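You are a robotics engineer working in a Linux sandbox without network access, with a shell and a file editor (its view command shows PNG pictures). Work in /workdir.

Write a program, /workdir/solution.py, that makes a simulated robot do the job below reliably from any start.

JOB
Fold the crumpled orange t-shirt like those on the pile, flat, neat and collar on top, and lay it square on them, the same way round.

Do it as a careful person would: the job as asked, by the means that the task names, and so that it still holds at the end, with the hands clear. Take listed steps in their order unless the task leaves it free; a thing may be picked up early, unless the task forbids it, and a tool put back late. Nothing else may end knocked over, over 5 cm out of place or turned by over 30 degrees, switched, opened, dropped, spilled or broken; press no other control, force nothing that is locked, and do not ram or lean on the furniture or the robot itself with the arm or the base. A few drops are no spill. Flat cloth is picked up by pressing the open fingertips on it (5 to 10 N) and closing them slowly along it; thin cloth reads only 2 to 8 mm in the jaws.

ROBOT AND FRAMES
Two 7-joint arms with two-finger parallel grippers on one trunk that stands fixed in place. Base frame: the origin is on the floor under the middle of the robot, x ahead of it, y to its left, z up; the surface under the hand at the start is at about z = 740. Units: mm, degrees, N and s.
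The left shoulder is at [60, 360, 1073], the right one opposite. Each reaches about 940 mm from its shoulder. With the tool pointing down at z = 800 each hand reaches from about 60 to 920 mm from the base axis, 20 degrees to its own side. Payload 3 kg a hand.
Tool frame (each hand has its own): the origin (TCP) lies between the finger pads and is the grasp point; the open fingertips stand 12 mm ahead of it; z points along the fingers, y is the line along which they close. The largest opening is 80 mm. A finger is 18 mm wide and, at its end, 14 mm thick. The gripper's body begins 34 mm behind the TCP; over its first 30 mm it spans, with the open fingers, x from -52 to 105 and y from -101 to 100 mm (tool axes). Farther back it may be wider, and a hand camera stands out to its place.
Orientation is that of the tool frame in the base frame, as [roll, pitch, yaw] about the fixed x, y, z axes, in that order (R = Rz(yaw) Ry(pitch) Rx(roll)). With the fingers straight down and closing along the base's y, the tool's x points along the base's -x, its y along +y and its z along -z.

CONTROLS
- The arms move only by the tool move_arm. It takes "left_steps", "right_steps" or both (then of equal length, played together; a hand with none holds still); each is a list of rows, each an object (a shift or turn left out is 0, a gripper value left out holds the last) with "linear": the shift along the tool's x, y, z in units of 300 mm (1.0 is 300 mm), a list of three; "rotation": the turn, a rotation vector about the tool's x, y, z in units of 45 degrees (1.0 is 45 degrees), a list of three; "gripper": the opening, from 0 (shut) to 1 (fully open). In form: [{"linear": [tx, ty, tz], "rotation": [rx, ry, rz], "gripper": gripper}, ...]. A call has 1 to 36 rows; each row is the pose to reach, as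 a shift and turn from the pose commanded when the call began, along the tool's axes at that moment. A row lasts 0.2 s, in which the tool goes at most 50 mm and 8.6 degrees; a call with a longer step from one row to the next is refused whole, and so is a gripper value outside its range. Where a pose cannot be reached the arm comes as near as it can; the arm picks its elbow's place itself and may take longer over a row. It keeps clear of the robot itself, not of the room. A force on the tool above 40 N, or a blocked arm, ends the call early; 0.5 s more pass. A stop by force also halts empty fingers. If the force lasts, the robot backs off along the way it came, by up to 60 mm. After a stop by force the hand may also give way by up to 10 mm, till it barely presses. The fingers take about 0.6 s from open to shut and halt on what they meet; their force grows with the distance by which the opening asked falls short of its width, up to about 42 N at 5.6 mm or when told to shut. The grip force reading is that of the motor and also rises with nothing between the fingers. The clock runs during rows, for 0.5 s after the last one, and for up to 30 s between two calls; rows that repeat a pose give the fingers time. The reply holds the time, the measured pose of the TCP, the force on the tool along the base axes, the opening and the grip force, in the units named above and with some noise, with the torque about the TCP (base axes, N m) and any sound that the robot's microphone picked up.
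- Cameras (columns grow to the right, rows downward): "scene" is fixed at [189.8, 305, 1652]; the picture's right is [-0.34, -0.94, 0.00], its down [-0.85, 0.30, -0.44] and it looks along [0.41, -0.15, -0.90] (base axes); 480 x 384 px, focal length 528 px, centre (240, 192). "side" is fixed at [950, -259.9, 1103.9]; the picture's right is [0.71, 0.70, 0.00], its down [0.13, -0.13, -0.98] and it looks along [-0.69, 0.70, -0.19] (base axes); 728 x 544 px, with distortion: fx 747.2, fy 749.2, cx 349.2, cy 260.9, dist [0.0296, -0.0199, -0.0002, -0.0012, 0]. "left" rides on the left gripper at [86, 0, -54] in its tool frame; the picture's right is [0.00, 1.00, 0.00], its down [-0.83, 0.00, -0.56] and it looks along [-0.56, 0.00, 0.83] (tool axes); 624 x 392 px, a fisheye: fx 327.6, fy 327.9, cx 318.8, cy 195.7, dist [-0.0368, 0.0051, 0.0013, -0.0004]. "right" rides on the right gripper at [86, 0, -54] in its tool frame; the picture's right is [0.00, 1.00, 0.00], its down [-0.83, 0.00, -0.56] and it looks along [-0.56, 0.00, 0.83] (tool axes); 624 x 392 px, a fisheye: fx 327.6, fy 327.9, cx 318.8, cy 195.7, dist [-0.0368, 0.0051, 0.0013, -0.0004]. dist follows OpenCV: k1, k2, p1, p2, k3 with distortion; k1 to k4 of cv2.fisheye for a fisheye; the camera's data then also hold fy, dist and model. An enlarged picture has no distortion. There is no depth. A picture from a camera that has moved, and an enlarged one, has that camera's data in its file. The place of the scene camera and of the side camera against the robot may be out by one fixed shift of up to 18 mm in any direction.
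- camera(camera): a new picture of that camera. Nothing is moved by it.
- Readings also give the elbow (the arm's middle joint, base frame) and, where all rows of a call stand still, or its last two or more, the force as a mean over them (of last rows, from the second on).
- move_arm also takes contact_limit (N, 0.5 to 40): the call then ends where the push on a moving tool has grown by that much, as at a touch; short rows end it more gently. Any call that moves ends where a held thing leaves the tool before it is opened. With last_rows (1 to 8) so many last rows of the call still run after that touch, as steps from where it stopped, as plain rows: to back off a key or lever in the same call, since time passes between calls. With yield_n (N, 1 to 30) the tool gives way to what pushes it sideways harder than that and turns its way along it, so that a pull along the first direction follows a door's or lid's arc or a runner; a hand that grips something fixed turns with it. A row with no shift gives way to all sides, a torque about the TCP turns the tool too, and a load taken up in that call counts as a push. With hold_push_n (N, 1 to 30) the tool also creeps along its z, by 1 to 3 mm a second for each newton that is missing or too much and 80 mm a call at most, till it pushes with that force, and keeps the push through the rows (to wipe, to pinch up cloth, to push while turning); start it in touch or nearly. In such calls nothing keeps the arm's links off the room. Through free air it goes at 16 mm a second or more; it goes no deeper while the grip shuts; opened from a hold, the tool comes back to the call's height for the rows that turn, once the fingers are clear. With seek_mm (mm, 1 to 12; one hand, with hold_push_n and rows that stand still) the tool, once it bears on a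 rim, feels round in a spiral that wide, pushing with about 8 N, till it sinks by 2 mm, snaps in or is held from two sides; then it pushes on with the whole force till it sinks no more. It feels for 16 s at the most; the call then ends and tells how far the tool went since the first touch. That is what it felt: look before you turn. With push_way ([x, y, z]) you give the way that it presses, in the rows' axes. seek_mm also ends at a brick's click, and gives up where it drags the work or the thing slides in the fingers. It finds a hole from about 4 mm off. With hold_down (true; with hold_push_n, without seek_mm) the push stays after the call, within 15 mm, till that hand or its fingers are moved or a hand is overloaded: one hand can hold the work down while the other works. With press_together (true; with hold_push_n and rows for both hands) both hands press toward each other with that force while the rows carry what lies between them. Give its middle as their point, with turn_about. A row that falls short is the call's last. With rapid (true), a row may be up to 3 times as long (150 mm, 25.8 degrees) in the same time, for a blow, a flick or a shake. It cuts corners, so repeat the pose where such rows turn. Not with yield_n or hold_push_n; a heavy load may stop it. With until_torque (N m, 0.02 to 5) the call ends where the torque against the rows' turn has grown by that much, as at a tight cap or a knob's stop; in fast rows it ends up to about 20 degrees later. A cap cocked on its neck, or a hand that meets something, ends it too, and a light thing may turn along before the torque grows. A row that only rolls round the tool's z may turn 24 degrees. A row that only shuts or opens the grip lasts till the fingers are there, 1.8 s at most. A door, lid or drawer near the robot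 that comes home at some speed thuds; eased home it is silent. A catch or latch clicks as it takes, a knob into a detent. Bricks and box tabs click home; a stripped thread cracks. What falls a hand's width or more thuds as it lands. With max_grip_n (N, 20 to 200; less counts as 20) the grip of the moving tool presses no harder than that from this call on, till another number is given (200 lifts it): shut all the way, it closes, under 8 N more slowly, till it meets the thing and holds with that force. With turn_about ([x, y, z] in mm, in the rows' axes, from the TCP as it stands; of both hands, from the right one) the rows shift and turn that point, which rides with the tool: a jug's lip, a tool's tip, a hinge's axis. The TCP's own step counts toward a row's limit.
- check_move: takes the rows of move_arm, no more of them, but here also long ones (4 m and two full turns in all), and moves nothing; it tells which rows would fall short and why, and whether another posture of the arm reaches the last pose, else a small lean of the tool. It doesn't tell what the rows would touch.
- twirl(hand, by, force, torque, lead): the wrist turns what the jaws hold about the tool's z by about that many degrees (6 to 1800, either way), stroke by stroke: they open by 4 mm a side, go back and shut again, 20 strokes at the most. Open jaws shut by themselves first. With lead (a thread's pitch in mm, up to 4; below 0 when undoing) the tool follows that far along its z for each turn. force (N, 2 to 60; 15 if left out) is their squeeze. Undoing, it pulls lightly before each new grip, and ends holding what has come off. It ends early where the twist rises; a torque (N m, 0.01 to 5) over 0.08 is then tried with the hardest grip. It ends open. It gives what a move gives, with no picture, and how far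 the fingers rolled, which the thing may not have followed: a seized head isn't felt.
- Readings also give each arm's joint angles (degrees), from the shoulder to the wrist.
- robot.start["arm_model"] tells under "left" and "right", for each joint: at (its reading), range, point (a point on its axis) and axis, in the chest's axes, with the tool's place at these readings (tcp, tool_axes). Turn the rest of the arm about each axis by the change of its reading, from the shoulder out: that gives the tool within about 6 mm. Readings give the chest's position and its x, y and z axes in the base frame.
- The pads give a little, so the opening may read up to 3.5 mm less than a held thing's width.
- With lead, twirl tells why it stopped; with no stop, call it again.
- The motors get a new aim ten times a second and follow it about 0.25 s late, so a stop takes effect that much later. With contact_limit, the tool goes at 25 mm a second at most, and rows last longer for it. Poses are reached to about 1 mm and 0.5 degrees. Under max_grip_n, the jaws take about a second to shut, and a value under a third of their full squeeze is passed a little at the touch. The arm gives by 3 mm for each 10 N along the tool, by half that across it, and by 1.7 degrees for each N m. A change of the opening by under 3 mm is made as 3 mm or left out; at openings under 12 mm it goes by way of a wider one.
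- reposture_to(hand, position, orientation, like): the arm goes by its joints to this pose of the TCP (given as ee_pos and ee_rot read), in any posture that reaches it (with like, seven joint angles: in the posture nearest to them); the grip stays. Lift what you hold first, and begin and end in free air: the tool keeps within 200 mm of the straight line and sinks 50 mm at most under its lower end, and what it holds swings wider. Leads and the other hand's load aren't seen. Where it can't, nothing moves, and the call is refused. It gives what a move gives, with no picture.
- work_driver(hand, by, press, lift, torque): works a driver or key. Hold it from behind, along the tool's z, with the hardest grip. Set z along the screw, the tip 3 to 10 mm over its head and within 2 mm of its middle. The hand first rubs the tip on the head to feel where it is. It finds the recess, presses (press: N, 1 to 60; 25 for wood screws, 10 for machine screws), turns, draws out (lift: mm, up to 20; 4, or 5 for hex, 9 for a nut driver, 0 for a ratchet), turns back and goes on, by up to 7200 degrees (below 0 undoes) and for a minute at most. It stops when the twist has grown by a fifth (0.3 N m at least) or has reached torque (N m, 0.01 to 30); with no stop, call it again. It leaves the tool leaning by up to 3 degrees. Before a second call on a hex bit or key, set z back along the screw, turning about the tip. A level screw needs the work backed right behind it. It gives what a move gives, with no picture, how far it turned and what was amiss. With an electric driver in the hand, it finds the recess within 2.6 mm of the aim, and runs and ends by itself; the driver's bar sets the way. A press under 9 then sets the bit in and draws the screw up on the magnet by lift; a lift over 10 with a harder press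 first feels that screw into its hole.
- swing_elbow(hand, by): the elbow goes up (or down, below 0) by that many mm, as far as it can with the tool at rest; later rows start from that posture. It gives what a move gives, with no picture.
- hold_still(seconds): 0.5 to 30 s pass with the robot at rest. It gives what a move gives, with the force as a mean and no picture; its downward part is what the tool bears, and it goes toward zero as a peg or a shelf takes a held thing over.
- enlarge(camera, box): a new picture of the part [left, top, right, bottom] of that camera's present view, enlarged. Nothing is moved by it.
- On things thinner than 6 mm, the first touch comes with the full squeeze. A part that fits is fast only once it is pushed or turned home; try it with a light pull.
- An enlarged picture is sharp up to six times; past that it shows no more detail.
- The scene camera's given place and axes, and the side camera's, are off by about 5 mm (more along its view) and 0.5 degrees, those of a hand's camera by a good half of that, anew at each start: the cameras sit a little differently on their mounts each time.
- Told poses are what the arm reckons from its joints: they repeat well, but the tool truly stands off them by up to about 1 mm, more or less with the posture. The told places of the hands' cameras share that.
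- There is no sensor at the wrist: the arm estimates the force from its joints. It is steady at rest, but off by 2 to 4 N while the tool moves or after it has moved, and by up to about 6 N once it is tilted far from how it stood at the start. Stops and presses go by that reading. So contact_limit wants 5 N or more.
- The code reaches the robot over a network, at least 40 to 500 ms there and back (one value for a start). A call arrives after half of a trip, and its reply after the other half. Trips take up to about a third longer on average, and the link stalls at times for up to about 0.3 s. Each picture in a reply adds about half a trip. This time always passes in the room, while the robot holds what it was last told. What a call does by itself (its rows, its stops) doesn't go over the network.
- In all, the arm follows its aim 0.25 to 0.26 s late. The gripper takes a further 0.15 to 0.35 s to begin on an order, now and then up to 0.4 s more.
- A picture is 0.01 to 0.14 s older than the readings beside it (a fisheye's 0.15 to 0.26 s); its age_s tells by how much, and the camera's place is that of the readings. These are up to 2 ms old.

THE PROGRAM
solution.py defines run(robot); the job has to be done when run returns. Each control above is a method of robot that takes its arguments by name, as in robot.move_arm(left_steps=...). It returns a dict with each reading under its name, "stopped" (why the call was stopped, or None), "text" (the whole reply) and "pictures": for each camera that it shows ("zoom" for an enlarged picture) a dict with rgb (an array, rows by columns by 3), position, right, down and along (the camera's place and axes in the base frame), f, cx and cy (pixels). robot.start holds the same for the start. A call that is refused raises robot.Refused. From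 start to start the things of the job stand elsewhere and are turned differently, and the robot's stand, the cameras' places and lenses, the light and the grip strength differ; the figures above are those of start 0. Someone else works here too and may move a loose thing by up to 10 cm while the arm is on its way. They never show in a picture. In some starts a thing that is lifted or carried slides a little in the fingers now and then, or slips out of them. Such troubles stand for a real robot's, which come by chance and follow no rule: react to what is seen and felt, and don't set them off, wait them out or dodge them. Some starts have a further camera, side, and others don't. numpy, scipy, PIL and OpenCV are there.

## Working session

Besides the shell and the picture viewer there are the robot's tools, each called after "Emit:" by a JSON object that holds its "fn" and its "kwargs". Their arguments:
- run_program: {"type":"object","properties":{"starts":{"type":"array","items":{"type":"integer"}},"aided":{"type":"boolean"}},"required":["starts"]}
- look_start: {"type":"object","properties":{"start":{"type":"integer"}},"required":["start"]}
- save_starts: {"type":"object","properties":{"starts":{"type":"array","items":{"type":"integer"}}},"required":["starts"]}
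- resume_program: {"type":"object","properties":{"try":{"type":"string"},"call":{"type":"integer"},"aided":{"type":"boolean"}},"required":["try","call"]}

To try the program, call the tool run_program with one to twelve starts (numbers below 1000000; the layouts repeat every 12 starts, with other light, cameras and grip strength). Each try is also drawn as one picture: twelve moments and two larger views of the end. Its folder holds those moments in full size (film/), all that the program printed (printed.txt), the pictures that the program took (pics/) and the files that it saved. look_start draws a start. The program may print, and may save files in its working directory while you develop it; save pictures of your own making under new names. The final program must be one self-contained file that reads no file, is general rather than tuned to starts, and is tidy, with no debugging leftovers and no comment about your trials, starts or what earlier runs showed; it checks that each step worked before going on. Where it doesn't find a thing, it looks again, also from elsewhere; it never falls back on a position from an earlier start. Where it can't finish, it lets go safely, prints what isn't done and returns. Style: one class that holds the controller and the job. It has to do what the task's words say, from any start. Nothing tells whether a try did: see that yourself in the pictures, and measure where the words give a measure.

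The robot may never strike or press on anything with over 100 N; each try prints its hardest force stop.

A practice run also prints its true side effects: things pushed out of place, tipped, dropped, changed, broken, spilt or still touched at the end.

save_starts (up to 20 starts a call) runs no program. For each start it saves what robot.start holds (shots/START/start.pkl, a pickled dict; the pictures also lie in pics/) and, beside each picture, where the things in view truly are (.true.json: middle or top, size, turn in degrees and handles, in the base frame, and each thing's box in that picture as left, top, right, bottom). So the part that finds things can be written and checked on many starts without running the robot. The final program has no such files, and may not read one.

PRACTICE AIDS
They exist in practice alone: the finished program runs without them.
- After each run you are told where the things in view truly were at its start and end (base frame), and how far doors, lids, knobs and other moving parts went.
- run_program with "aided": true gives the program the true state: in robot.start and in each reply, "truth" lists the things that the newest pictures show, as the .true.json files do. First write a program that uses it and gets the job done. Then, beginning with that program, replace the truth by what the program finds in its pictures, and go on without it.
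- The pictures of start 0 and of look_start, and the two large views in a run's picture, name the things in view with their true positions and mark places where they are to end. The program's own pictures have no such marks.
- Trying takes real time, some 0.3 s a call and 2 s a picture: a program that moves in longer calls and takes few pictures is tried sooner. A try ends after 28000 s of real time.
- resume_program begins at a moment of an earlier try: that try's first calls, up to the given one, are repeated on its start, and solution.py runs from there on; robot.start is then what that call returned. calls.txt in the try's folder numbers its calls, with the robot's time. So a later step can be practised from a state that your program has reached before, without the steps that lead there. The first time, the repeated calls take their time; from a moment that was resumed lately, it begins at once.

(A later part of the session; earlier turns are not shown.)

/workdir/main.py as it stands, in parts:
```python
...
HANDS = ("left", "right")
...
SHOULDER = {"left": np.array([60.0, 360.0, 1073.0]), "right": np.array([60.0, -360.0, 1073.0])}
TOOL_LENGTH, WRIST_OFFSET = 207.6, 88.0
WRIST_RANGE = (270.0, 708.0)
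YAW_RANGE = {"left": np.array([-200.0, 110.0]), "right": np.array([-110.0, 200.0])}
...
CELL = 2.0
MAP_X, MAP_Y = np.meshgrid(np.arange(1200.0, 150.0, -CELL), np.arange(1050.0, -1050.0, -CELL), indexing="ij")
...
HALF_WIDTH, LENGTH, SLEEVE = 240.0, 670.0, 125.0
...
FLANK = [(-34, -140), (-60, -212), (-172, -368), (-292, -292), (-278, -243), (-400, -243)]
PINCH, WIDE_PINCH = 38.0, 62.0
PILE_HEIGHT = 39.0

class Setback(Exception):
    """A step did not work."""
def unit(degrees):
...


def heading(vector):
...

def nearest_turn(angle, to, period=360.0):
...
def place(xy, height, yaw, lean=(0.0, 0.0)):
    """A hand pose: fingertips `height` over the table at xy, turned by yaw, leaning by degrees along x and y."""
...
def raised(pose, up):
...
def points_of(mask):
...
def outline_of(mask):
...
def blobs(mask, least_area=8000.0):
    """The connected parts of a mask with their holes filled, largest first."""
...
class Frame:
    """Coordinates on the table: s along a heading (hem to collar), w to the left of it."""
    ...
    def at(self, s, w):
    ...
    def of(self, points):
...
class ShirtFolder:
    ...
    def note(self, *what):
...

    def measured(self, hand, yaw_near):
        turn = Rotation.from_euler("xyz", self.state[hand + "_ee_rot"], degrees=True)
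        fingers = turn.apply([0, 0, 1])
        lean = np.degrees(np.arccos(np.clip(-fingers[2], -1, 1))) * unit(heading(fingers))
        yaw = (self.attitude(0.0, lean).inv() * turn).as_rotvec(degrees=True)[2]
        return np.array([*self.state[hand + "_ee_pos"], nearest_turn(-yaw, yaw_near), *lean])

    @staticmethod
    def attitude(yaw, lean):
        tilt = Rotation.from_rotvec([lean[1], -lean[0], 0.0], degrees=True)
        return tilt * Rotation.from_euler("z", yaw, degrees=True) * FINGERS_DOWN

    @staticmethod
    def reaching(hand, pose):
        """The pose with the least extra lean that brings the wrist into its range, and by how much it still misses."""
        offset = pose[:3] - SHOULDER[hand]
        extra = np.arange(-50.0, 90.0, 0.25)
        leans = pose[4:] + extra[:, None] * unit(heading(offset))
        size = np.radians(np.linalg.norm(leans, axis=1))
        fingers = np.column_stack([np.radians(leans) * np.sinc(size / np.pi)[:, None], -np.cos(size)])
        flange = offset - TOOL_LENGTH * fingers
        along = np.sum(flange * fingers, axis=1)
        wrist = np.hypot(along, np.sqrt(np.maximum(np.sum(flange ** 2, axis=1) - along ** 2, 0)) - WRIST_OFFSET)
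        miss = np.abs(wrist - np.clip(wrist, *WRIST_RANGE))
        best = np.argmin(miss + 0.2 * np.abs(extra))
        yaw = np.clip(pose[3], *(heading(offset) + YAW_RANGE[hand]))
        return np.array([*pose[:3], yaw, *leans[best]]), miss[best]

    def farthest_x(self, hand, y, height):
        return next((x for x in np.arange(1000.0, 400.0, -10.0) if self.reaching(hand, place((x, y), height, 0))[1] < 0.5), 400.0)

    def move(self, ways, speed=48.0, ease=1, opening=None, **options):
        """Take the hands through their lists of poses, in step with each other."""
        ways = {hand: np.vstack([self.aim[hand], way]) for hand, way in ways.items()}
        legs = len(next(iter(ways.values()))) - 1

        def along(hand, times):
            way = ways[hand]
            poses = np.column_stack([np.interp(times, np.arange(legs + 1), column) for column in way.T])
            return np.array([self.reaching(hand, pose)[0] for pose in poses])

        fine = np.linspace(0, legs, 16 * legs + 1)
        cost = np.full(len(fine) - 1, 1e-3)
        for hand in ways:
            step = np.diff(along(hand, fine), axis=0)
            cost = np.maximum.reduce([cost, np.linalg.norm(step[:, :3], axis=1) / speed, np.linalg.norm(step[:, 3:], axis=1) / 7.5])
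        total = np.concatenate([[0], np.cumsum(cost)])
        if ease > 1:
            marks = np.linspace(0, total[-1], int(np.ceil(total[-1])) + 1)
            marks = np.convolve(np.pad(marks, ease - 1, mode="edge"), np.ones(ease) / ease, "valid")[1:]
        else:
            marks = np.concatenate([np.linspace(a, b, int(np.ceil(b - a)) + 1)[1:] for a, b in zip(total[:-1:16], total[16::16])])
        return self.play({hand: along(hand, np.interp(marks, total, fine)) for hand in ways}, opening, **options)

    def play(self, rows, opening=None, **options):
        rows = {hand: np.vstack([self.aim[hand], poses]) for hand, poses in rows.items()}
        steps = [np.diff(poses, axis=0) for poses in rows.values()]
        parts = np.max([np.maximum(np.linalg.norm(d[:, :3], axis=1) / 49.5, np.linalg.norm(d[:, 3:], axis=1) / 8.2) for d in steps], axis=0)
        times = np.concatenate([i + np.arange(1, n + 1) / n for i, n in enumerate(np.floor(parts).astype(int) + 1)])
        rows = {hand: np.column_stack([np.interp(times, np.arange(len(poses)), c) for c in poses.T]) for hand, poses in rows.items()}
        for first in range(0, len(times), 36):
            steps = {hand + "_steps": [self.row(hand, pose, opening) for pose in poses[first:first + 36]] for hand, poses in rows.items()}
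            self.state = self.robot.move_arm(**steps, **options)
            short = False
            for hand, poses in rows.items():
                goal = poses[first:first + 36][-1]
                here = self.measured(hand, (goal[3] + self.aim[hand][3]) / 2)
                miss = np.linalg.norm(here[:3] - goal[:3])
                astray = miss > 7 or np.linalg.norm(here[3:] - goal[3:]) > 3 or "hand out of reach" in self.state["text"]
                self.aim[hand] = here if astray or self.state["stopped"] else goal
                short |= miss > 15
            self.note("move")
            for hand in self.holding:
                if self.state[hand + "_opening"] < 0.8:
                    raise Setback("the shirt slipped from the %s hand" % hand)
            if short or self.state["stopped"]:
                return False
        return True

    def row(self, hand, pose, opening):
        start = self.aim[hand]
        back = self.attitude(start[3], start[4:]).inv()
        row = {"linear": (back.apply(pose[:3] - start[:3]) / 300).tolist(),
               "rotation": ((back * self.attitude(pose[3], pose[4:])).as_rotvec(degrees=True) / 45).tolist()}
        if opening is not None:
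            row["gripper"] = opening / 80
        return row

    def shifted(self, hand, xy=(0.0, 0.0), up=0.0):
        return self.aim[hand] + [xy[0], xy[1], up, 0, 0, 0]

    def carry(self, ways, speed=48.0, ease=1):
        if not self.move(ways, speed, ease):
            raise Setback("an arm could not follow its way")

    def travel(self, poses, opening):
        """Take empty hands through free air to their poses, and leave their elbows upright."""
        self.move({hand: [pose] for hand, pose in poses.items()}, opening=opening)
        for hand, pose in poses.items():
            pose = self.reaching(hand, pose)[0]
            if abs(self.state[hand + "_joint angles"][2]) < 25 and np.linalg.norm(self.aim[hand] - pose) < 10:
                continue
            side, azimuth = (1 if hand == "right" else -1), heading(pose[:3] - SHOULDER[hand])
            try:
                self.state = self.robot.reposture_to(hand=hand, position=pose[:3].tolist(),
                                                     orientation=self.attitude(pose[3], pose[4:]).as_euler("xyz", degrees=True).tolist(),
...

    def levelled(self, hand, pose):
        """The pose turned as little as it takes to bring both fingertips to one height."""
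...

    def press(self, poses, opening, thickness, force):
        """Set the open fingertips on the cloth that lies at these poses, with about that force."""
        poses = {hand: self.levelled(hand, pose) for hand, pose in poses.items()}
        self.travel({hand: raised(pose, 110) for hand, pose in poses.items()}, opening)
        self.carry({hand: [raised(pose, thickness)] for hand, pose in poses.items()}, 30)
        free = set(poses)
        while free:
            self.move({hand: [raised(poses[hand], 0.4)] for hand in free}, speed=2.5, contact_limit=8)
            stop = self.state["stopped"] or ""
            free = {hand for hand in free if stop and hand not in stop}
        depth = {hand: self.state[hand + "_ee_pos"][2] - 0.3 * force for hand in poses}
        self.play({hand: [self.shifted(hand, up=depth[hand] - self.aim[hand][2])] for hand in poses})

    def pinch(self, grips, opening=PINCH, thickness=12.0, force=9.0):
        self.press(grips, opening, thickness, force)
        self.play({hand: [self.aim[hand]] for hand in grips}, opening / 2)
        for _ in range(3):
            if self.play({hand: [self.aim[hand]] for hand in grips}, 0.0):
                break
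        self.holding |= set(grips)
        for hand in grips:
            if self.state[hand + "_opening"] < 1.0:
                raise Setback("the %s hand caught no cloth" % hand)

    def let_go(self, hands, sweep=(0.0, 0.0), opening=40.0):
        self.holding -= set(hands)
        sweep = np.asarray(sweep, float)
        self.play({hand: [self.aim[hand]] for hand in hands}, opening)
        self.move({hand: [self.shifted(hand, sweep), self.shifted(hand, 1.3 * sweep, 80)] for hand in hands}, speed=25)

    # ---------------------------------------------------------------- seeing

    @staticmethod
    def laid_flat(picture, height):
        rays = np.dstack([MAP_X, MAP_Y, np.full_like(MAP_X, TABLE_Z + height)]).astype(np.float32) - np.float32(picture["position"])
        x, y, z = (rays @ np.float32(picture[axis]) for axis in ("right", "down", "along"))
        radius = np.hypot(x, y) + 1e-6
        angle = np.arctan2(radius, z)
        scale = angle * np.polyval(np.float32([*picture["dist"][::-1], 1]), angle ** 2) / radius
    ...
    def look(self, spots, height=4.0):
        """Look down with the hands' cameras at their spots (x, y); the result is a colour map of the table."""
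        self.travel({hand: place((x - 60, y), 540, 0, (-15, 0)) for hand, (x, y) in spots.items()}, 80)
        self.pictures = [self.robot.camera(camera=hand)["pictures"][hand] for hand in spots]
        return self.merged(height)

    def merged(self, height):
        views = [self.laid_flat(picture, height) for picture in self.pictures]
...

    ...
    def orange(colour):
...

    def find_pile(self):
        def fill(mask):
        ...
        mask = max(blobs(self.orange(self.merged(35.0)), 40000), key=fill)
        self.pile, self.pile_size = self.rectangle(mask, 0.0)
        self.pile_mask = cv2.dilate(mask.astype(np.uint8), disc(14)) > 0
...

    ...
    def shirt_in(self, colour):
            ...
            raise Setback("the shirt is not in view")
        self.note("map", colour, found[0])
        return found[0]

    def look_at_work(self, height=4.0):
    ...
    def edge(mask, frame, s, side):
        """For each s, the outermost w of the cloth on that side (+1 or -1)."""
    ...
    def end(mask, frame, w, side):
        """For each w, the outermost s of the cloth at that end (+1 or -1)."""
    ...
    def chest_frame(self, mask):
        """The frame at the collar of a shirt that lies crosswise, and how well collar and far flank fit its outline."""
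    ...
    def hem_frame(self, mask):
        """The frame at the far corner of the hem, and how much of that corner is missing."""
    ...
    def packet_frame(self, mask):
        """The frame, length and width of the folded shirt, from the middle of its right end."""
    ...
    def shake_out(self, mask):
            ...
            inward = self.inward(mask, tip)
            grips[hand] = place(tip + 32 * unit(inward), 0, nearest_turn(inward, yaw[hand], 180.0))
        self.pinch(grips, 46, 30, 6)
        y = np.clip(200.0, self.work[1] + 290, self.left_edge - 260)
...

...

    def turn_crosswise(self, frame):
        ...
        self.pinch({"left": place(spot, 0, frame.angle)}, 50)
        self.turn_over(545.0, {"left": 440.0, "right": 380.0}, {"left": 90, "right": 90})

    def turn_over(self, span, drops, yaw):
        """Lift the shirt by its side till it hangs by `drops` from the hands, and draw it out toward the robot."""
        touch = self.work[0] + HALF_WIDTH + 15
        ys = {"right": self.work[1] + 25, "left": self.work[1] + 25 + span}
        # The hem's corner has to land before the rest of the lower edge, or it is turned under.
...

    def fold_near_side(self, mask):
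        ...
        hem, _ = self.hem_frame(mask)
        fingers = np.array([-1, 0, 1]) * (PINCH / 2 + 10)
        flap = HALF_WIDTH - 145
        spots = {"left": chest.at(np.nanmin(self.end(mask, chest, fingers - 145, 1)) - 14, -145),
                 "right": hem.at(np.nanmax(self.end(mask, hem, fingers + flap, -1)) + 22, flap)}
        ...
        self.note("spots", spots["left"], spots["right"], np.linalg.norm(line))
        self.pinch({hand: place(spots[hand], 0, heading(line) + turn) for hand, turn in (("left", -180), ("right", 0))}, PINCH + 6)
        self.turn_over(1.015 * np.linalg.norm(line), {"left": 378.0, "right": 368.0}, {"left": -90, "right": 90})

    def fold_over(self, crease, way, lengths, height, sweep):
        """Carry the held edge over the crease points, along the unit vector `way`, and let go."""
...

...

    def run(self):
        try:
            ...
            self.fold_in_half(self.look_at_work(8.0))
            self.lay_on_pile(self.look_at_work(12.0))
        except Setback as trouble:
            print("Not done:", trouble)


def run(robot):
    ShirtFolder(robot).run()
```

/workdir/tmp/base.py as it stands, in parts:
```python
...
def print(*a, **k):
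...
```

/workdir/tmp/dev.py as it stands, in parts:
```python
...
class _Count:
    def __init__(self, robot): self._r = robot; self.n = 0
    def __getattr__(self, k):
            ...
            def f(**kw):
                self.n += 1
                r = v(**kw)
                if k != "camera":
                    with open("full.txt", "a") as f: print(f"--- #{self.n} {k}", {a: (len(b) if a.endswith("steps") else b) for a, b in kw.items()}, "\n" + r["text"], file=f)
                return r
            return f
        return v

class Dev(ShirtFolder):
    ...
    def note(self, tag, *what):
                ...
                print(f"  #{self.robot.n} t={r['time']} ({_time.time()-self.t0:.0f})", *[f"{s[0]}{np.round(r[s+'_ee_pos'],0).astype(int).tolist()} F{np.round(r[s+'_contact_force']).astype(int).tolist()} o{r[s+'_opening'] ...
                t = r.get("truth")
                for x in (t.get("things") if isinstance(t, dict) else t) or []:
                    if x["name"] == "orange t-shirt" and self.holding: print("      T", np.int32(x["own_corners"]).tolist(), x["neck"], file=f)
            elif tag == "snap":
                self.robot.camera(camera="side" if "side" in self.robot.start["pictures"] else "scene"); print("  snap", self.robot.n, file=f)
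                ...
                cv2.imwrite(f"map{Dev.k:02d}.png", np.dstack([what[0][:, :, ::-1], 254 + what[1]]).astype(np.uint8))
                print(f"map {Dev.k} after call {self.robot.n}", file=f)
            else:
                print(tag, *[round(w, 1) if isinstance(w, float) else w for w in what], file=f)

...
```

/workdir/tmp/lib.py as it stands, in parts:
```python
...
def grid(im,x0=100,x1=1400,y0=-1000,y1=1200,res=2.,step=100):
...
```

View /workdir/tmp/c.png

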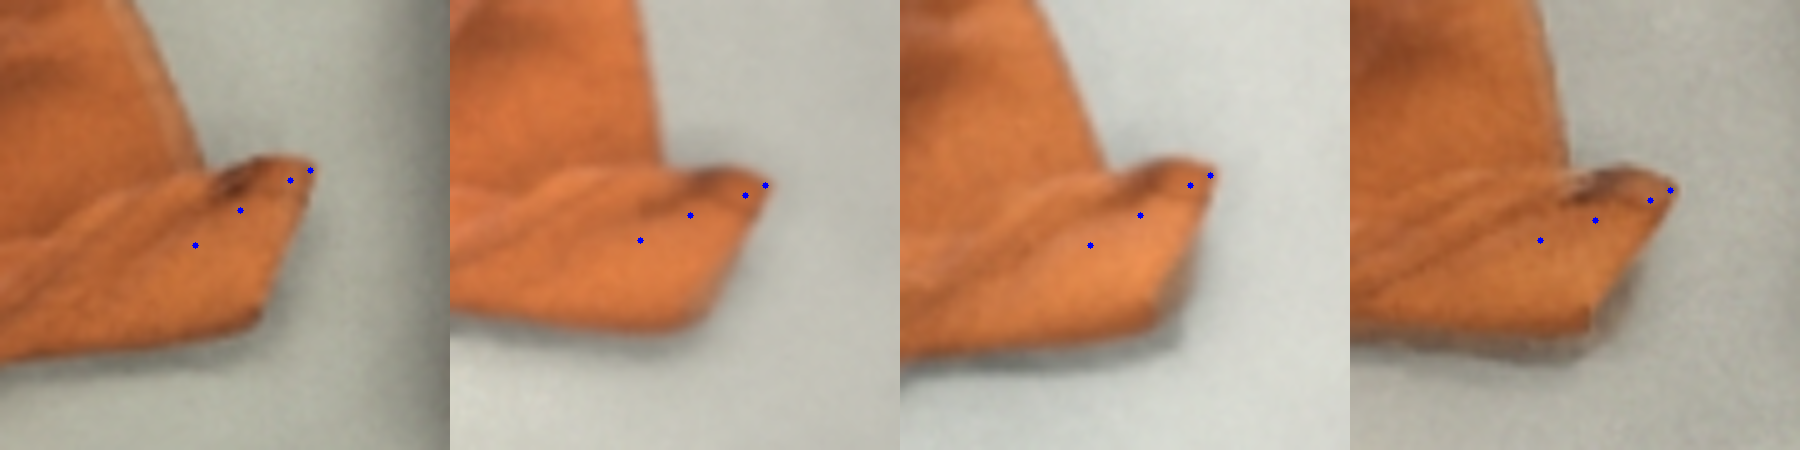

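```bash
cd /workdir && python - <<'EOF'
s = open('main.py').read()
def rep(a, b, n=1):
    global s
    assert s.count(a) >= 1, a
    s = s.replace(a, b)
def between(a, b, new):
    global s
    i = s.index(a); j = s.index(b, i)
    s = s[:i] + new + s[j:]

rep("PINCH, WIDE_PINCH = 38.0, 62.0\n", "PINCH = 44.0\nTIP_GRIP = (32, 46)\nSIDE_SPAN, CREASE_SPAN = 575.0, 615.0\nHEM_BITE, PACKET_BITE = 32.0, 42.0\nLANDING_DRAG = 10.0\n")

between('''    @staticmethod
    def reaching(hand, pose):''', "    def farthest_x", '''    @staticmethod
    def wrist_miss(hand, position, leans):
        """For each lean, how far the wrist is out of its range."""
        size = np.radians(np.linalg.norm(leans, axis=1))
        fingers = np.column_stack([np.radians(leans) * np.sinc(size / np.pi)[:, None], -np.cos(size)])
        flange = position - SHOULDER[hand] - TOOL_LENGTH * fingers
        along = np.sum(flange * fingers, axis=1)
        wrist = np.hypot(along, np.sqrt(np.maximum(np.sum(flange ** 2, axis=1) - along ** 2, 0)) - WRIST_OFFSET)
        return np.abs(wrist - np.clip(wrist, *WRIST_RANGE))

    def reaching(self, hand, pose):
        """The pose with the least extra lean that brings the wrist into its range, and by how much it still misses."""
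        azimuth = heading(pose[:3] - SHOULDER[hand])
        extra = np.arange(-50.0, 90.0, 0.25)
        leans = pose[4:] + extra[:, None] * unit(azimuth)
        miss = self.wrist_miss(hand, pose[:3], leans)
        best = np.argmin(miss + 0.2 * np.abs(extra))
        return np.array([*pose[:3], np.clip(pose[3], *(azimuth + YAW_RANGE[hand])), *leans[best]]), miss[best]

    def seated(self, hand, pose, most_turn=60):
        """The pose brought into reach by turning it and leaning it about its closing line, or None."""
        turn, extra = (grid.ravel() for grid in np.meshgrid(np.arange(-most_turn, most_turn + 1, 3), np.arange(-36, 37)))
        across = unit(pose[3] + turn).T
        leans = pose[4:] + extra[:, None] * across
        lean = np.sum(leans * across, axis=1)
        # Past these leans the camera or the gripper's body meets the table.
        possible = (self.wrist_miss(hand, pose[:3], leans) < 0.5) & (-36 <= lean) & (lean <= 22)
        best = np.argmin(np.where(possible, np.abs(turn) + 0.5 * np.abs(extra), np.inf))
        return np.array([*pose[:3], pose[3] + turn[best], *leans[best]]) if possible.any() else None

''')

between("    def levelled(self", "    def let_go(self", '''    def press(self, poses, opening, thickness, force):
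        """Set the open fingertips on the cloth that lies at these poses, with about that force."""
        poses = {hand: self.seated(hand, pose) for hand, pose in poses.items()}
        if any(pose is None for pose in poses.values()):
            raise Setback("the shirt lies out of reach")
        self.travel({hand: raised(pose, 110) for hand, pose in poses.items()}, opening)
        self.carry({hand: [raised(pose, thickness)] for hand, pose in poses.items()}, 30)
        free = set(poses)
        while free:
            self.move({hand: [raised(poses[hand], 0.4)] for hand in free}, speed=2.5, contact_limit=8)
            stop = self.state["stopped"] or ""
            free = {hand for hand in free if stop and hand not in stop}
        depth = {hand: self.state[hand + "_ee_pos"][2] - 0.3 * force for hand in poses}
        self.play({hand: [self.shifted(hand, up=depth[hand] - self.aim[hand][2])] for hand in poses})

    def pinch(self, grips, opening=PINCH, thickness=12.0, force=9.0, least=1.0):
        """Gather the cloth between the fingers; a hand that catches too little tries again farther in."""
        for _ in range(3):
            self.press(grips, opening, thickness, force)
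            self.play({hand: [self.aim[hand]] for hand in grips}, opening / 2)
            for _ in range(3):
                if self.play({hand: [self.aim[hand]] for hand in grips}, 0.0):
                    break
            self.holding |= {hand for hand in grips if self.state[hand + "_opening"] >= least}
            grips = {hand: pose + [*14 * unit(heading(self.middle - pose[:2])), 0, 0, 0, 0]
                     for hand, pose in grips.items() if hand not in self.holding}
            if not grips:
                return
            self.move({hand: [self.shifted(hand, up=4)] for hand in grips})
            self.let_go(grips)
        raise Setback("a hand could not catch the cloth")

    @staticmethod
    def scoop(edge, inward, bite, yaw_near, opening=PINCH):
        """The pose with one finger `bite` inside the cloth's edge and the other outside it."""
        return place(edge + (bite - opening / 2) * unit(inward), 0, nearest_turn(inward + 90, yaw_near, 180.0))

''')

between("        self.pictures = [self.robot.camera", "    def merged", '''        return self.glance(spots, height)

    def glance(self, hands, height):
        self.pictures = [self.robot.camera(camera=hand)["pictures"][hand] for hand in hands]
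        return self.merged(height)

''')

between("    def find_pile(self):", "        self.pile, self.pile_size", '''    def find_pile(self, near=None):
        def fill(mask):
            (_, _), (a, b), _ = cv2.minAreaRect(np.float32(outline_of(mask)))
            return mask.sum() * CELL ** 2 / (a * b) if near is None else -np.linalg.norm(points_of(mask).mean(axis=0) - near)
        mask = max(blobs(self.orange(self.merged(35.0)), 40000), key=fill)
''')
rep('''        self.note("map", colour, found[0])
        return found[0]''', '''        self.note("map", colour, found[0])
        self.middle = points_of(found[0]).mean(axis=0)
        return found[0]''')
rep("tip + 32 * unit(inward)", "tip + TIP_GRIP[0] * unit(inward)")
rep("self.pinch(grips, 46, 30, 6)", "self.pinch(grips, TIP_GRIP[1], 30, 6)")
rep("self.turn_over(545.0,", "self.turn_over(SIDE_SPAN,")
rep('''ys = {"right": self.work[1] + 25, "left": self.work[1] + 25 + span}''', '''ys = {"right": self.work[1] + 15, "left": self.work[1] + 15 + span}''')
rep("flap = HALF_WIDTH - 145", "flap = HALF_WIDTH - 142")
rep("fingers - 145, 1)) - 14, -145)", "fingers - 152, 1)) - 14, -152)")
rep("np.array([-1, 0, 1]) * (PINCH / 2 + 10)", "np.array([-1, 0, 1]) * (PINCH / 2 + 7)")
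rep('''("right", 0))}, PINCH + 6)
        self.turn_over(1.015 * np.linalg.norm(line), {"left": 378.0, "right": 368.0}''', '''("right", 0))}, least=3.3)
        self.turn_over(CREASE_SPAN, {"left": 383.0, "right": 366.0}''')

between("    def fold_over(self", "    def run(self):", '''    @staticmethod
    def arc(crease, way, length, height):
        """The poses that carry an edge over the crease's pose, along the unit vector `way`."""
        return [crease + [*way * length * along, height + length * up, 0, 0, 0]
                for along, up in ((-0.75, 0.45), (-0.4, 0.72), (0, 0.82), (0.45, 0.68), (0.8, 0.35), (1, 0))]

    def fold_far_side(self, mask):
        chest, _, _ = self.chest_frame(mask)
        hem, _ = self.hem_frame(mask)
        self.note("near fold", self.edge(mask, chest, np.arange(-620.0, -60.0, 50.0), 1))
        ends = [chest.at(s, np.nanmedian(self.edge(mask, chest, s + np.arange(-30.0, 31.0, 10.0), 1)) - width) for s, width in ((-600, 284), (-90, 290))]
        crease = Frame(ends[1], heading(ends[1] - ends[0]))
        outline = outline_of(mask & (MAP_Y > chest.origin[1] - 330))
        edges = {"left": outline[np.argmax(outline @ unit(crease.angle - 80))] - 6 * crease.axes[0], "right": hem.at(22, 0)}
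        bites = {"left": 38, "right": 30}
        self.note("spots", *crease.of(edges["left"]), *crease.of(edges["right"]))
        self.pinch({hand: self.scoop(edges[hand], crease.angle + 90, bites[hand], yaw) for hand, yaw in (("left", -90), ("right", 90))})
        ways = {}
        for hand in HANDS:
            s, w = crease.of(edges[hand])
            ways[hand] = self.arc(place(crease.at(s, 0), 0, self.aim[hand][3]), crease.axes[1], -w - bites[hand] - 2, 13)
        self.carry(ways, 28, ease=2)
        self.note("snap")
        self.let_go(HANDS, 45 * crease.axes[1])

    @staticmethod
    def abreast(frame, hand, s, w, height, tilt=0.0):
        """The pose of a hand at the packet's end, tilted along s; the near hand leans away from the far one."""
        if hand == "left":
            return place(frame.at(s, w), height, frame.angle - 270, tilt * frame.axes[0])
        return place(frame.at(s, w), height, frame.angle - 90, tilt * frame.axes[0] - 15 * frame.axes[1])

    def corners(self, mask, frame, end):
        """Where each hand takes that end (+1 or -1) of the folded shirt, as (s, w) on its edge."""
        rough = np.nanmedian(self.end(mask, frame, np.arange(-100.0, 101.0, 10.0), end))
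        found = {}
        for hand, side in (("left", -1), ("right", 1)):
            w = np.nanmedian(self.edge(mask, frame, rough - end * np.arange(25.0, 70.0, 5.0), side)) - side * 27
            found[hand] = np.array([np.nanmedian(self.end(mask, frame, w + np.arange(-8.0, 9.0, 4.0), end)), w])
        self.note("corners", *found.values())
        return found

    def fold_in_half(self, mask):
        """Draw the strip along till both hands will reach its shoulders, and lay the hem on them."""
        frame, _, _ = self.packet_frame(mask)
        hem, shoulders = self.corners(mask, frame, -1), self.corners(mask, frame, 1)
        self.pinch({hand: self.abreast(frame, hand, s + HEM_BITE - 24, w, 0, 3.5) for hand, (s, w) in hem.items()}, 48, 22, least=3.3)
        s, w = shoulders["right"]
        draw = next(draw for draw in range(20, 500, 5) if self.seated("right", self.abreast(frame, "right", s - draw + 5, w, 8, -5), 0) is not None)
        self.note("draw", draw)
        self.carry({hand: [self.shifted(hand, up=25), self.abreast(frame, hand, s + HEM_BITE + 8 - draw, w, 52)] for hand, (s, w) in hem.items()}, 25, ease=2)
        length = np.mean([shoulders[hand][0] - hem[hand][0] for hand in HANDS]) / 2 - HEM_BITE - 12
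        self.carry({hand: self.arc(self.abreast(frame, hand, s + HEM_BITE + length - draw, w, 0), frame.axes[0], length, 20)[:4]
                    for hand, (s, w) in hem.items()}, 28, ease=2)
        s, w = frame.of(np.dstack([MAP_X, MAP_Y]).transpose(1, 0, 2))
        window = (np.abs(s - shoulders["right"][0] + draw) < 110) & (np.abs(w) < 220)
        shoulders = self.corners(self.shirt_in(self.glance(HANDS, 6.0) * window[..., None]), frame, 1)
        self.carry({hand: [self.abreast(frame, hand, s - HEM_BITE - short, w, height) for short, height in ((60, 110), (18, 40), (10, 19))]
                    for hand, (s, w) in shoulders.items()}, 25, ease=2)
        self.note("snap")
        self.let_go(HANDS, 35 * frame.axes[0])

    def slide_pile(self, aside):
        """Push the pile to the left (or, below 0, to the right) with both fingertips on its lowest shirt."""
        side = np.sign(aside)
        # Leaning keeps the gripper's body off a shirt that has been laid on the pile.
        lean, reach = (0.0, 15.0) if side > 0 else (-45.0, 19.0)

        def pose(push, height):
            return place(self.pile.at(10, side * (push - self.pile_size[1] / 2 - reach)), height, self.pile.angle + 89, lean * self.pile.axes[1])
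        self.travel({"right": pose(-30, 150)}, 80)
        self.carry({"right": [pose(-25, 6)]}, 30)
        self.carry({"right": [pose(abs(aside), 6)]}, 16, ease=3)
        self.note("snap")
        self.carry({"right": [pose(abs(aside) - 35, 12), pose(abs(aside) - 50, 150)]}, 30)
        self.pile = Frame(self.pile.at(0, aside), self.pile.angle)

    def fetch_pile(self):
        """Slide the pile toward the folded shirt till the left hand reaches its far corner, and look at both."""
        shoulders = np.mean([self.aim[hand][:2] for hand in HANDS], axis=0) - [0, 40]
        self.move({hand: [self.shifted(hand, up=120)] for hand in HANDS})
        self.travel({"left": place(shoulders - [60, 0], 540, 0, (-15, 0)), "right": place(self.pile.origin, 250, 90)}, 80)
        room = shoulders[1] - 320 - self.pile.origin[1] - self.pile_size[1] / 2
        aside = min(room, next(aside for aside in range(0, 900, 5) if np.linalg.norm(self.pile.at(140, 118 + aside) - SHOULDER["left"][:2]) < 795))
        self.note("aside", aside)
        if aside > 25:
            self.slide_pile(aside)
        colour = self.look({"left": shoulders, "right": self.pile.origin + [30, 0]}, 9.0)
        self.find_pile(self.pile.origin)
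        return self.shirt_in(colour)

    def lay_on_pile(self, mask):
        """Lift the folded shirt by shoulders and hem, set its fold on the pile's near edge and lay it forward."""
        frame, _, _ = self.packet_frame(mask)
        corners = self.corners(mask, frame, 1)
        self.pinch({hand: self.abreast(frame, hand, s - PACKET_BITE + 29, w, 0, -5) for hand, (s, w) in corners.items()}, 58, 36, 7, least=4.0)
        hang, middle = np.mean(list(corners.values()), axis=0) - [PACKET_BITE, 0]
        frame = Frame(frame.at(0, middle), frame.angle)
        goal = Frame(self.pile.at(0, 2), self.pile.angle + 180)
        turning = [Frame(frame.at(0.2 * hang, 0), angle) for angle in np.linspace(frame.angle, goal.angle, 6)]
        home = 160 - PACKET_BITE
        run = hang - 10 + LANDING_DRAG
        lift, lay = {}, {}
        for hand in HANDS:
            w = 1.02 * (corners[hand][1] - middle)
            lift[hand] = [self.abreast(frame, hand, hang - 5, w, 50), self.abreast(frame, hand, 0.6 * hang, w, 0.65 * hang),
                          *[self.abreast(turned, hand, 0, w, hang + 60) for turned in turning],
                          self.abreast(goal, hand, run - home, w - 150, PILE_HEIGHT + hang + 50), self.abreast(goal, hand, run - home, w, PILE_HEIGHT + hang + 40)]
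            lay[hand] = [self.abreast(goal, hand, (1 - along) * run - home, w, PILE_HEIGHT + up * hang)
                         for along, up in ((0, 1.02), (0.2, 0.875), (0.52, 0.64), (0.76, 0.41), (0.93, 0.19), (1, 0.075))]
        self.carry(lift, 32, ease=4)
        self.note("snap")
        self.carry(lay, 25, ease=2)
        self.note("snap")
        self.let_go(HANDS, -45 * goal.axes[0])

    def look_at_pile(self):
        self.move({hand: [self.shifted(hand, up=100)] for hand in HANDS if self.aim[hand][2] < 1000})
        colour = self.look({"left": (510, 350), "right": self.pile.origin + [30, 0]}, 50.0)
        self.note("map", colour, blobs(self.orange(colour))[0])

''')
rep('''            self.lay_on_pile(self.look_at_work(12.0))
''', '''            home = self.pile.origin
            self.lay_on_pile(self.fetch_pile())
            self.look_at_pile()
            if self.pile.of(home)[1] < -15:
                self.slide_pile(self.pile.of(home)[1])
                self.look_at_pile()
            self.note("end")
''')
open('main.py', 'w').write(s)

d = open('tmp/dev.py').read()
d = d[:d.index("def run(robot):")]
d = d.replace('''                t = r.get("truth")
                for x in (t.get("things") if isinstance(t, dict) else t) or []:
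                    if x["name"] == "orange t-shirt" and self.holding: print("      T", np.int32(x["own_corners"]).tolist(), x["neck"], file=f)
''', '')
d = d.replace('''                r = v(**kw)
''', '''                r = v(**kw)
                if k == "camera":
                    t = r.get("truth")
                    for x in (t.get("things") if isinstance(t, dict) else t) or []:
                        if x["name"] == "orange t-shirt": self.shirt = x
                        else: self.pile[x["centre"][2] > 760] = (x["centre"][:2], x["yaw"])
''')
d = d.replace("self.n = 0", "self.n = 0; self.shirt = None; self.pile = {}")
d = d.replace('''                print(f"map {Dev.k} after call {self.robot.n}", file=f)
''', '''                x = self.robot.shirt
                print(f"map {Dev.k} after call {self.robot.n}", *([x["top_z"], "own", np.int32(x["own_corners"]).tolist(), "neck", x["neck"], "cor", np.int32(x["corners"]).tolist(), self.robot.pile] if x else []), file=f)
            elif tag == "end":
                for pose in (place(self.pile.at(0, 330), 110, -90, (0, -30)),):
                    self.travel({"right": raised(pose, 200)}, 80); self.move({"right": [pose]})
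                    cv2.imwrite("end_side.png", self.robot.camera(camera="right")["pictures"]["right"]["rgb"][:, :, ::-1])
                    self.move({"right": [raised(pose, 200)]})
''')
d += '''def which_start(robot):
    p = np.array(robot.start["pictures"]["scene"]["position"])
    k = min(KEYS, key=lambda k: np.linalg.norm(p - KEYS[k]))
    return k if np.linalg.norm(p - KEYS[k]) < 0.3 else None

def run(robot):
    v = VARIANTS.get(which_start(robot), {}) if "scene" in robot.start["pictures"] else {}
    globals().update(v)
    f = Dev(_Count(robot)); f.note("variant", v); f.run()
'''
import json
keys = {k: json.load(open(f'shots/{k}/pics/000_scene.json'))["position"] for k in range(20)}
print(keys)
d += "\nKEYS = %r\nVARIANTS = {}\n" % keys
open('tmp/dev.py', 'w').write(d)
EOF
cat tmp/dev.py | head -60; ls tmp/*.py
```

```text
{0: [189.8, 305.0, 1652.0], 1: [279.4, -148.9, 1673.0], 2: [238.5, 26.8, 1648.8], 3: [749.1, -46.3, 1616.7], 4: [425.0, -43.8, 1704.7], 5: [634.1, -5.1, 1641.8], 6: [822.7, -96.6, 1614.4], 7: [231.3, 169.4, 1648.5], 8: [797.5, 203.6, 1639.9], 9: [203.2, -99.7, 1630.9], 10: [298.8, 242.2, 1640.9], 11: [198.1, -272.2, 1630.0], 12: [277.5, 145.9, 1612.4], 13: [547.9, -122.7, 1687.2], 14: [612.8, -87.8, 1595.1], 15: [730.0, -75.6, 1569.9], 16: [323.0, -143.4, 1627.4], 17: [613.2, -101.6, 1604.0], 18: [321.0, 69.0, 1599.9], 19: [467.2, -0.5, 1659.9]}


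import time as _time
class _Count:
    def __init__(self, robot): self._r = robot; self.n = 0; self.shirt = None; self.pile = {}
    def __getattr__(self, k):
        v = getattr(self._r, k)
        if k in ("move_arm", "camera", "enlarge", "hold_still", "check_move", "reposture_to", "swing_elbow"):
            def f(**kw):
                self.n += 1
                r = v(**kw)
                if k == "camera":
                    t = r.get("truth")
                    for x in (t.get("things") if isinstance(t, dict) else t) or []:
                        if x["name"] == "orange t-shirt": self.shirt = x
                        else: self.pile[x["centre"][2] > 760] = (x["centre"][:2], x["yaw"])
                if k != "camera":
                    with open("full.txt", "a") as f: print(f"--- #{self.n} {k}", {a: (len(b) if a.endswith("steps") else b) for a, b in kw.items()}, "\n" + r["text"], file=f)
                return r
            return f
        return v

class Dev(ShirtFolder):
    t0 = _time.time(); k = 0
    def note(self, tag, *what):
        r = self.state
        np.set_printoptions(precision=1, suppress=True, legacy="1.25")
        with open("log.txt", "a") as f:
            if tag == "move":
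                tail = [t for t in r["text"].split("chest axes")[1].split("\n")[1:] if t and "so far" not in t and "as much as was asked" not in t]
                tail += [t.replace("out of reach, approached as far as the arm can", "SHORT") for t in r["text"].split("\n") if "out of reach" in t]
                print(f"  #{self.robot.n} t={r['time']} ({_time.time()-self.t0:.0f})", *[f"{s[0]}{np.round(r[s+'_ee_pos'],0).astype(int).tolist()} F{np.round(r[s+'_contact_force']).astype(int).tolist()} o{r[s+'_opening']} j{np.round(r[s+'_joint angles'])[[2,3,5,6]].astype(int).tolist()}".replace(", ", ",") for s in HANDS], *(["!!", tail] if tail else []), file=f)
            elif tag == "snap":
                self.robot.camera(camera="side" if "side" in self.robot.start["pictures"] else "scene"); print("  snap", self.robot.n, file=f)
            elif tag == "map":
                Dev.k += 1
                cv2.imwrite(f"map{Dev.k:02d}.png", np.dstack([what[0][:, :, ::-1], 254 + what[1]]).astype(np.uint8))
                x = self.robot.shirt
                print(f"map {Dev.k} after call {self.robot.n}", *([x["top_z"], "own", np.int32(x["own_corners"]).tolist(), "neck", x["neck"], "cor", np.int32(x["corners"]).tolist(), self.robot.pile] if x else []), file=f)
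            elif tag == "end":
                for pose in (place(self.pile.at(0, 330), 110, -90, (0, -30)),):
                    self.travel({"right": raised(pose, 200)}, 80); self.move({"right": [pose]})
                    cv2.imwrite("end_side.png", self.robot.camera(camera="right")["pictures"]["right"]["rgb"][:, :, ::-1])
                    self.move({"right": [raised(pose, 200)]})
            else:
                print(tag, *[round(w, 1) if isinstance(w, float) else w for w in what], file=f)

def which_start(robot):
    p = np.array(robot.start["pictures"]["scene"]["position"])
    k = min(KEYS, key=lambda k: np.linalg.norm(p - KEYS[k]))
    return k if np.linalg.norm(p - KEYS[k]) < 0.3 else None

def run(robot):
    v = VARIANTS.get(which_start(robot), {}) if "scene" in robot.start["pictures"] else {}
    globals().update(v)
    f = Dev(_Count(robot)); f.note("variant", v); f.run()

KEYS = {0: [189.8, 305.0, 1652.0], 1: [279.4, -148.9, 1673.0], 2: [238.5, 26.8, 1648.8], 3: [749.1, -46.3, 1616.7], 4: [425.0, -43.8, 1704.7], 5: [634.1, -5.1, 1641.8], 6: [822.7, -96.6, 1614.4], 7: [231.3, 169.4, 1648.5], 8: [797.5, 203.6, 1639.9], 9: [203.2, -99.7, 1630.9], 10: [298.8, 242.2, 1640.9], 11: [198.1, -272.2, 1630.0], 12: [277.5, 145.9, 1612.4], 13: [547.9, -122.7, 1687.2], 14: [612.8, -87.8, 1595.1], 15: [730.0, -75.6, 1569.9], 16: [323.0, -143.4, 1627.4], 17: [613.2, -101.6, 1604.0], 18: [321.0, 69.0, 1599.9], 19: [467.2, -0.5, 1659.9]}
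VARIANTS = {}
tmp/base.py
tmp/cal.py
tmp/cat.py
tmp/chain.py
tmp/dev.py
tmp/e1.py
tmp/e2.py
tmp/e3.py
tmp/e4.py
tmp/e5.py
tmp/e6.py
tmp/e7.py
tmp/e8.py
tmp/grid.py
tmp/lib.py
tmp/main_v1.py
tmp/main_v2.py
tmp/main_v3.py
tmp/maps.py
tmp/mont.py
tmp/o1.py
tmp/o2.py
tmp/o3.py
tmp/t1.py
tmp/t2.py
tmp/t3.py
tmp/tip.py
```

```bash
cd /workdir && cat > tmp/mock.py <<'EOF'
# dry run of main.py on recorded maps: python tmp/mock.py RUN start [v]
import sys, pickle, cv2, numpy as np
sys.path.insert(0, '.')
import main; from main import *
run_, st = sys.argv[1], int(sys.argv[2]); V = len(sys.argv) > 3
np.set_printoptions(precision=0, suppress=True, legacy="1.25", linewidth=200)
class Fake:
    class Refused(Exception): pass
    def __init__(s):
        s.start = pickle.load(open(f'shots/{st}/start.pkl', 'rb')); s.s = dict(s.start); s.s['text'] = ''; s.s['stopped'] = None; s.t = 0
    def move_arm(s, contact_limit=None, **kw):
        s.s = dict(s.s); n = 0
        for h in HANDS:
            rows = kw.get(h + '_steps')
            if not rows: continue
            n = len(rows); assert n <= 36
            R = Rotation.from_euler('xyz', s.s[h + '_ee_rot'], degrees=True); p = np.array(s.s[h + '_ee_pos']); lp, lR = p, R
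            for r in rows:
                q = p + R.apply(np.array(r['linear']) * 300); Q = R * Rotation.from_rotvec(np.array(r['rotation']) * 45, degrees=True)
                assert np.linalg.norm(q - lp) <= 50 and np.degrees((lR.inv() * Q).magnitude()) <= 8.6
                low = (q + Q.apply([(105, 0, -34), (-52, 0, -34), (25, 100, -34), (25, -100, -34), (-25, 100, -34), (-25, -100, -34)]))[:, 2].min() - 740
                if low < 4: print('   LOW', h, q, round(low))
                lp, lR = q, Q
            s.s[h + '_ee_pos'] = q.tolist(); s.s[h + '_ee_rot'] = Q.as_euler('xyz', degrees=True).tolist()
            if 'gripper' in r: s.s[h + '_opening'] = max(r['gripper'] * 80, 6)
        s.t += n * .2 + .8; s.s['time'] = s.t
        return s.s
    def camera(s, camera): return {'pictures': {camera: None}}
def load(k): return cv2.imread(f'runs/{run_}_start{st}/map{k:02d}.png', -1)
class M(ShirtFolder):
    k = 0
    def note(s, tag, *w):
        if tag == 'draw': s.draw = w[0]
        if tag == 'move':
            miss = [round(s.reaching(h, s.aim[h])[1]) for h in HANDS]
            if V or max(miss) > 0: print('  ', *[s.aim[h] for h in HANDS], miss, round(s.robot.t))
        elif tag not in ('map', 'snap'): print(tag, *[round(x, 1) if isinstance(x, float) else x for x in w])
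    def glance(s, hands, height):
        s.k += 1
        if s.k <= 5: s.col = load(s.k)[..., 2::-1].astype(np.float32)
        else:
            m = np.roll(load(5)[..., 3] == 255, s.draw // 2, axis=1)
            m &= MAP_Y > MAP_Y[m].max() - 355
            a, b = s.pile.of(np.dstack([MAP_X, MAP_Y]).transpose(1, 0, 2))
            m = (m if s.k < 8 else False) | ((abs(a) < 178) & (abs(b) < 141))
            s.col = np.where(m[..., None], np.float32([200, 100, 50]), np.float32([200, 200, 200]))
        return s.col
    def merged(s, h): return s.col
M(Fake()).run()
EOF
python tmp/mock.py 014 6 v | tail -75; for s in 1 2 8 9 11; do echo "== $s"; python tmp/mock.py 014 $s | tail -12; done
```

```text
chest [432. 482.] 109.5 54.74401 65.53748
hem [799. -99.] 93.1 5.0 1.4
spots [596. 473.] [700. -79.] 562.2
   [596. 473. 862. -79.   0.   0.] [700. -79. 862. 101.   0.   0.] [0, 0] 65
   [596. 473. 764. -79.   0.   0.] [700. -79. 764. 101.   0.   0.] [0, 0] 66
   [596. 473. 752. -79.   0.   0.] [700. -79. 752. 101.   0.   0.] [0, 0] 68
   [596. 473. 750. -79.   0.   0.] [700. -79. 750. 101.   0.   0.] [0, 0] 69
   [596. 473. 750. -79.   0.   0.] [700. -79. 750. 101.   0.   0.] [0, 0] 70
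   [596. 473. 750. -79.   0.   0.] [700. -79. 750. 101.   0.   0.] [0, 0] 71
   [ 955.  460. 1295.  -90.   69.    8.] [ 893. -155. 1218.   90.   37.    9.] [0, 0] 77
   [435. 460. 768. -90.   0.   0.] [ 452. -155.  768.   90.    0.    0.] [0, 0] 83
   [435. 460. 768. -90.   0.   0.] [ 452. -155.  768.   90.    0.    0.] [0, 0] 84
   [402. 460. 848. -90.  -0.  -0.] [ 420. -155.  848.   90.    0.    0.] [0, 0] 86
   [ 588.  330. 1292.    0.  -15.    0.] [ 548. -170. 1292.    0.  -15.    0.] [0, 0] 90
chest [544. 490.] 93.0 81.44821 75.736465
hem [ 826. -187.] 93.2 6.8 6.2
near fold [141. 131. 128. 121. 115. 116. 115. 111. 110. 114. 115. 130.]
spots -79.7 -195.4 -575.6 -103.1
   [ 894.  332.  862. -128.   20.   26.] [ 817. -165.  862.   91.    0.    0.] [0, 0] 94
   [ 894.  332.  764. -128.   20.   26.] [ 817. -165.  764.   91.    0.    0.] [0, 0] 96
   [ 894.  332.  752. -128.   20.   26.] [ 817. -165.  752.   91.    0.    0.] [0, 0] 98
   [ 894.  332.  750. -128.   20.   26.] [ 817. -165.  750.   91.    0.    0.] [0, 0] 99
   [ 894.  332.  750. -128.   20.   26.] [ 817. -165.  750.   91.    0.    0.] [0, 0] 100
   [ 894.  332.  750. -128.   20.   26.] [ 817. -165.  750.   91.    0.    0.] [0, 0] 101
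   [ 559.  327.  765. -128.    0.    0.] [ 651. -168.  765.   91.    0.    0.] [0, 0] 105
   [ 559.  327.  765. -128.    0.    0.] [ 651. -168.  765.   91.    0.    0.] [0, 0] 106
   [ 501.  326.  845. -128.    0.    0.] [ 593. -169.  845.   91.    0.    0.] [0, 0] 108
   [ 588.  330. 1292.    0.  -15.    0.] [ 548. -170. 1292.    0.  -15.    0.] [0, 0] 112
packet [ 599. -179.] 93.6 673.0 260.6 -2.2
corners [ -11. -109.] [  2. 118.]
corners [ 645. -107.] [646. 116.]
   [ 708. -176.  862. -176.   33.    6.] [ 480. -177.  862.    4.   15.    4.] [0, 0] 118
   [ 708. -176.  774. -176.   33.    6.] [ 480. -177.  774.    4.   15.    4.] [0, 0] 120
   [ 708. -176.  752. -176.   33.    6.] [ 480. -177.  752.    4.   15.    4.] [0, 0] 122
   [ 708. -176.  750. -176.   33.    6.] [ 480. -177.  750.    4.   15.    4.] [0, 0] 123
   [ 708. -176.  750. -176.   33.    6.] [ 480. -177.  750.    4.   15.    4.] [0, 0] 124
   [ 708. -176.  750. -176.   33.    6.] [ 480. -177.  750.    4.   15.    4.] [0, 0] 125
draw 120
   [ 713. -263.  804. -176.   35.  -33.] [ 486. -265.  804.    4.   15.    1.] [9, 0] 128
   [ 688.  135.  963. -176.    0.    0.] [461. 134. 963.   4.  15.   1.] [0, 0] 132
corners [525. -99.] [527. 124.]
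   [ 667.  309.  771. -176.    0.    0.] [445. 297. 771.   4.  15.   1.] [0, 0] 136
   [ 667.  309.  771. -176.    0.    0.] [445. 297. 771.   4.  15.   1.] [0, 0] 137
   [ 665.  354.  851. -176.    0.    0.] [442. 342. 851.   4.  15.   1.] [0, 0] 139
   [ 665.  354.  971. -176.    0.    0.] [442. 342. 971.   4.  15.   1.] [0, 0] 140
   [ 493.  308. 1292.    0.  -15.    0.] [ 635. -497. 1002.   90.    0.    0.] [0, 0] 146
aside 340.3
   [ 493.  308. 1292.    0.  -15.    0.] [ 645. -687.  902.   89.    0.    0.] [0, 0] 147
   [ 493.  308. 1292.    0.  -15.    0.] [ 645. -682.  758.   89.    0.    0.] [0, 0] 149
   [ 493.  308. 1292.    0.  -15.    0.] [ 645. -317.  758.   89.    0.    0.] [0, 0] 155
   [ 493.  308. 1292.    0.  -15.    0.] [ 645. -367.  902.   89.    0.    0.] [0, 0] 157
   [ 493.  308. 1292.    0.  -15.    0.] [ 605. -157. 1292.    0.  -15.    0.] [0, 0] 161
pile [ 635. -156.] 0.0 (354.0, 280.0)
packet [577.  22.] 93.0 352.0 256.8 2.2
corners [ 324. -105.] [323. 118.]
   [ 666.  338.  862. -177.    0.   -5.] [443. 325. 862.   3.  15.  -4.] [0, 0] 166
   [ 666.  338.  788. -177.    0.   -5.] [443. 325. 788.   3.  15.  -4.] [0, 0] 168
   [ 666.  338.  752. -177.    0.   -5.] [443. 325. 752.   3.  15.  -4.] [0, 0] 171
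   [ 666.  338.  750. -177.    0.   -5.] [443. 325. 750.   3.  15.  -4.] [0, 0] 172
   [ 666.  338.  750. -177.    0.   -5.] [443. 325. 750.   3.  15.  -4.] [0, 0] 173
   [ 666.  338.  750. -177.    0.   -5.] [443. 325. 750.   3.  15.  -4.] [0, 0] 174
   [ 472.  -17. 1114.  -90.    0.    0.] [ 472. -244. 1114.   90.    0.   15.] [0, 0] 182
   [ 472.  -40. 1112.  -90.    0.    0.] [ 472. -268. 1112.   90.    0.   15.] [0, 0] 184
   [753. -40. 812. -90.   2.  -1.] [ 753. -268.  812.   90.    0.   15.] [0, 0] 188
   [753. -40. 812. -90.   2.  -1.] [ 753. -268.  812.   90.    0.   15.] [0, 0] 189
   [812. -40. 892. -90.  15.  -8.] [ 812. -268.  892.   90.    0.   15.] [0, 0] 191
   [812. -40. 992. -90.  16.  -9.] [ 812. -268.  992.   90.    0.   15.] [0, 0] 193
   [ 450.  350. 1292.    0.  -15.    0.] [ 605. -156. 1292.    0.  -15.    0.] [0, 0] 196
   [ 450.  350. 1292.    0.  -15.    0.] [645.  33. 902.  89.   3. -43.] [0, 0] 200
   [ 450.  350. 1292.    0.  -15.    0.] [645.  28. 758.  89.   5. -42.] [0, 0] 201
   [ 450.  350. 1292.    0.  -15.    0.] [ 645. -338.  758.   89.   -0.  -45.] [0, 0] 207
   [ 450.  350. 1292.    0.  -15.    0.] [ 645. -288.  902.   89.   -0.  -45.] [0, 0] 209
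   [ 450.  350. 1292.    0.  -15.    0.] [ 645. -288. 1002.   89.   -0.  -45.] [0, 0] 211
   [ 450.  350. 1292.    0.  -15.    0.] [ 605. -497. 1292.    0.  -15.    0.] [0, 0] 214
end
== 1
near fold [124. 112. 116. 111. 107. 104. 104. 103. 107. 115. 123. 135.]
spots -82.8 -196.7 -582.9 -63.2
packet [ 554. -223.] 90.8 677.0 277.8 -1.5
corners [  -9. -116.] [  8. 121.]
corners [ 636. -116.] [657. 129.]
draw 85
corners [ 554. -114.] [573. 131.]
aside 275
pile [ 525. -273.] 0.0 (354.0, 278.0)
packet [552.  15.] 91.9 356.0 279.3 6.5
corners [ 312. -120.] [338. 126.]
end
== 2
near fold [139. 131. 126. 121. 114. 108. 103. 100. 102. 113. 126. 136.]
spots -91.1 -198.3 -569.9 -75.8
packet [ 549. -180.] 89.7 663.0 269.7 -1.4
corners [  -4. -110.] [  1. 113.]
corners [ 625. -113.] [644. 134.]
draw 115
corners [ 511. -114.] [530. 133.]
aside 180
pile [ 529. -267.] 0.0 (354.0, 278.0)
packet [559.  17.] 93.2 351.0 274.8 9.3
corners [ 311. -119.] [339. 124.]
end
== 8
   LOW right [801. -42. 750.] 4
   LOW right [801. -42. 750.] 4
packet [597. -54.] 92.5 639.0 274.6 1.1
corners [ -9. -88.] [ -2. 113.]
corners [ 606. -110.] [612. 134.]
draw 210
corners [ 396. -101.] [403. 143.]
aside 84.2
pile [ 632. -158.] 0.0 (352.0, 280.0)
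packet [599.  22.] 97.6 351.0 278.8 11.9
corners [ 314. -118.] [338. 122.]
end
== 9
near fold [128. 142. 138. 132. 124. 114. 108. 100. 106. 114. 122. 122.]
spots -95.1 -188.9 -538.4 -77.3
packet [ 564. -188.] 91.9 634.0 286.7 -1.3
corners [ -16. -107.] [  2. 122.]
corners [ 607. -117.] [602. 129.]
draw 60
corners [ 547. -115.] [542. 131.]
aside 80
pile [ 478. -321.] 0.0 (352.0, 278.0)
packet [565.  34.] 95.1 351.0 283.9 10.1
corners [ 321. -119.] [327. 123.]
end
== 11
near fold [156. 151. 142. 136. 133. 130. 129. 125. 122. 121. 116. 129.]
spots -84.7 -189.8 -494.9 -180.1
packet [ 504. -318.] 94.1 668.0 286.9 -1.9
corners [   2. -107.] [ -4. 124.]
corners [ 632. -111.] [643. 123.]
draw 20
corners [ 612. -110.] [623. 124.]
aside 380
pile [ 531. -265.] 0.0 (354.0, 278.0)
packet [477. -22.] 92.7 349.0 282.2 1.0
corners [ 318. -110.] [323. 125.]
end
```

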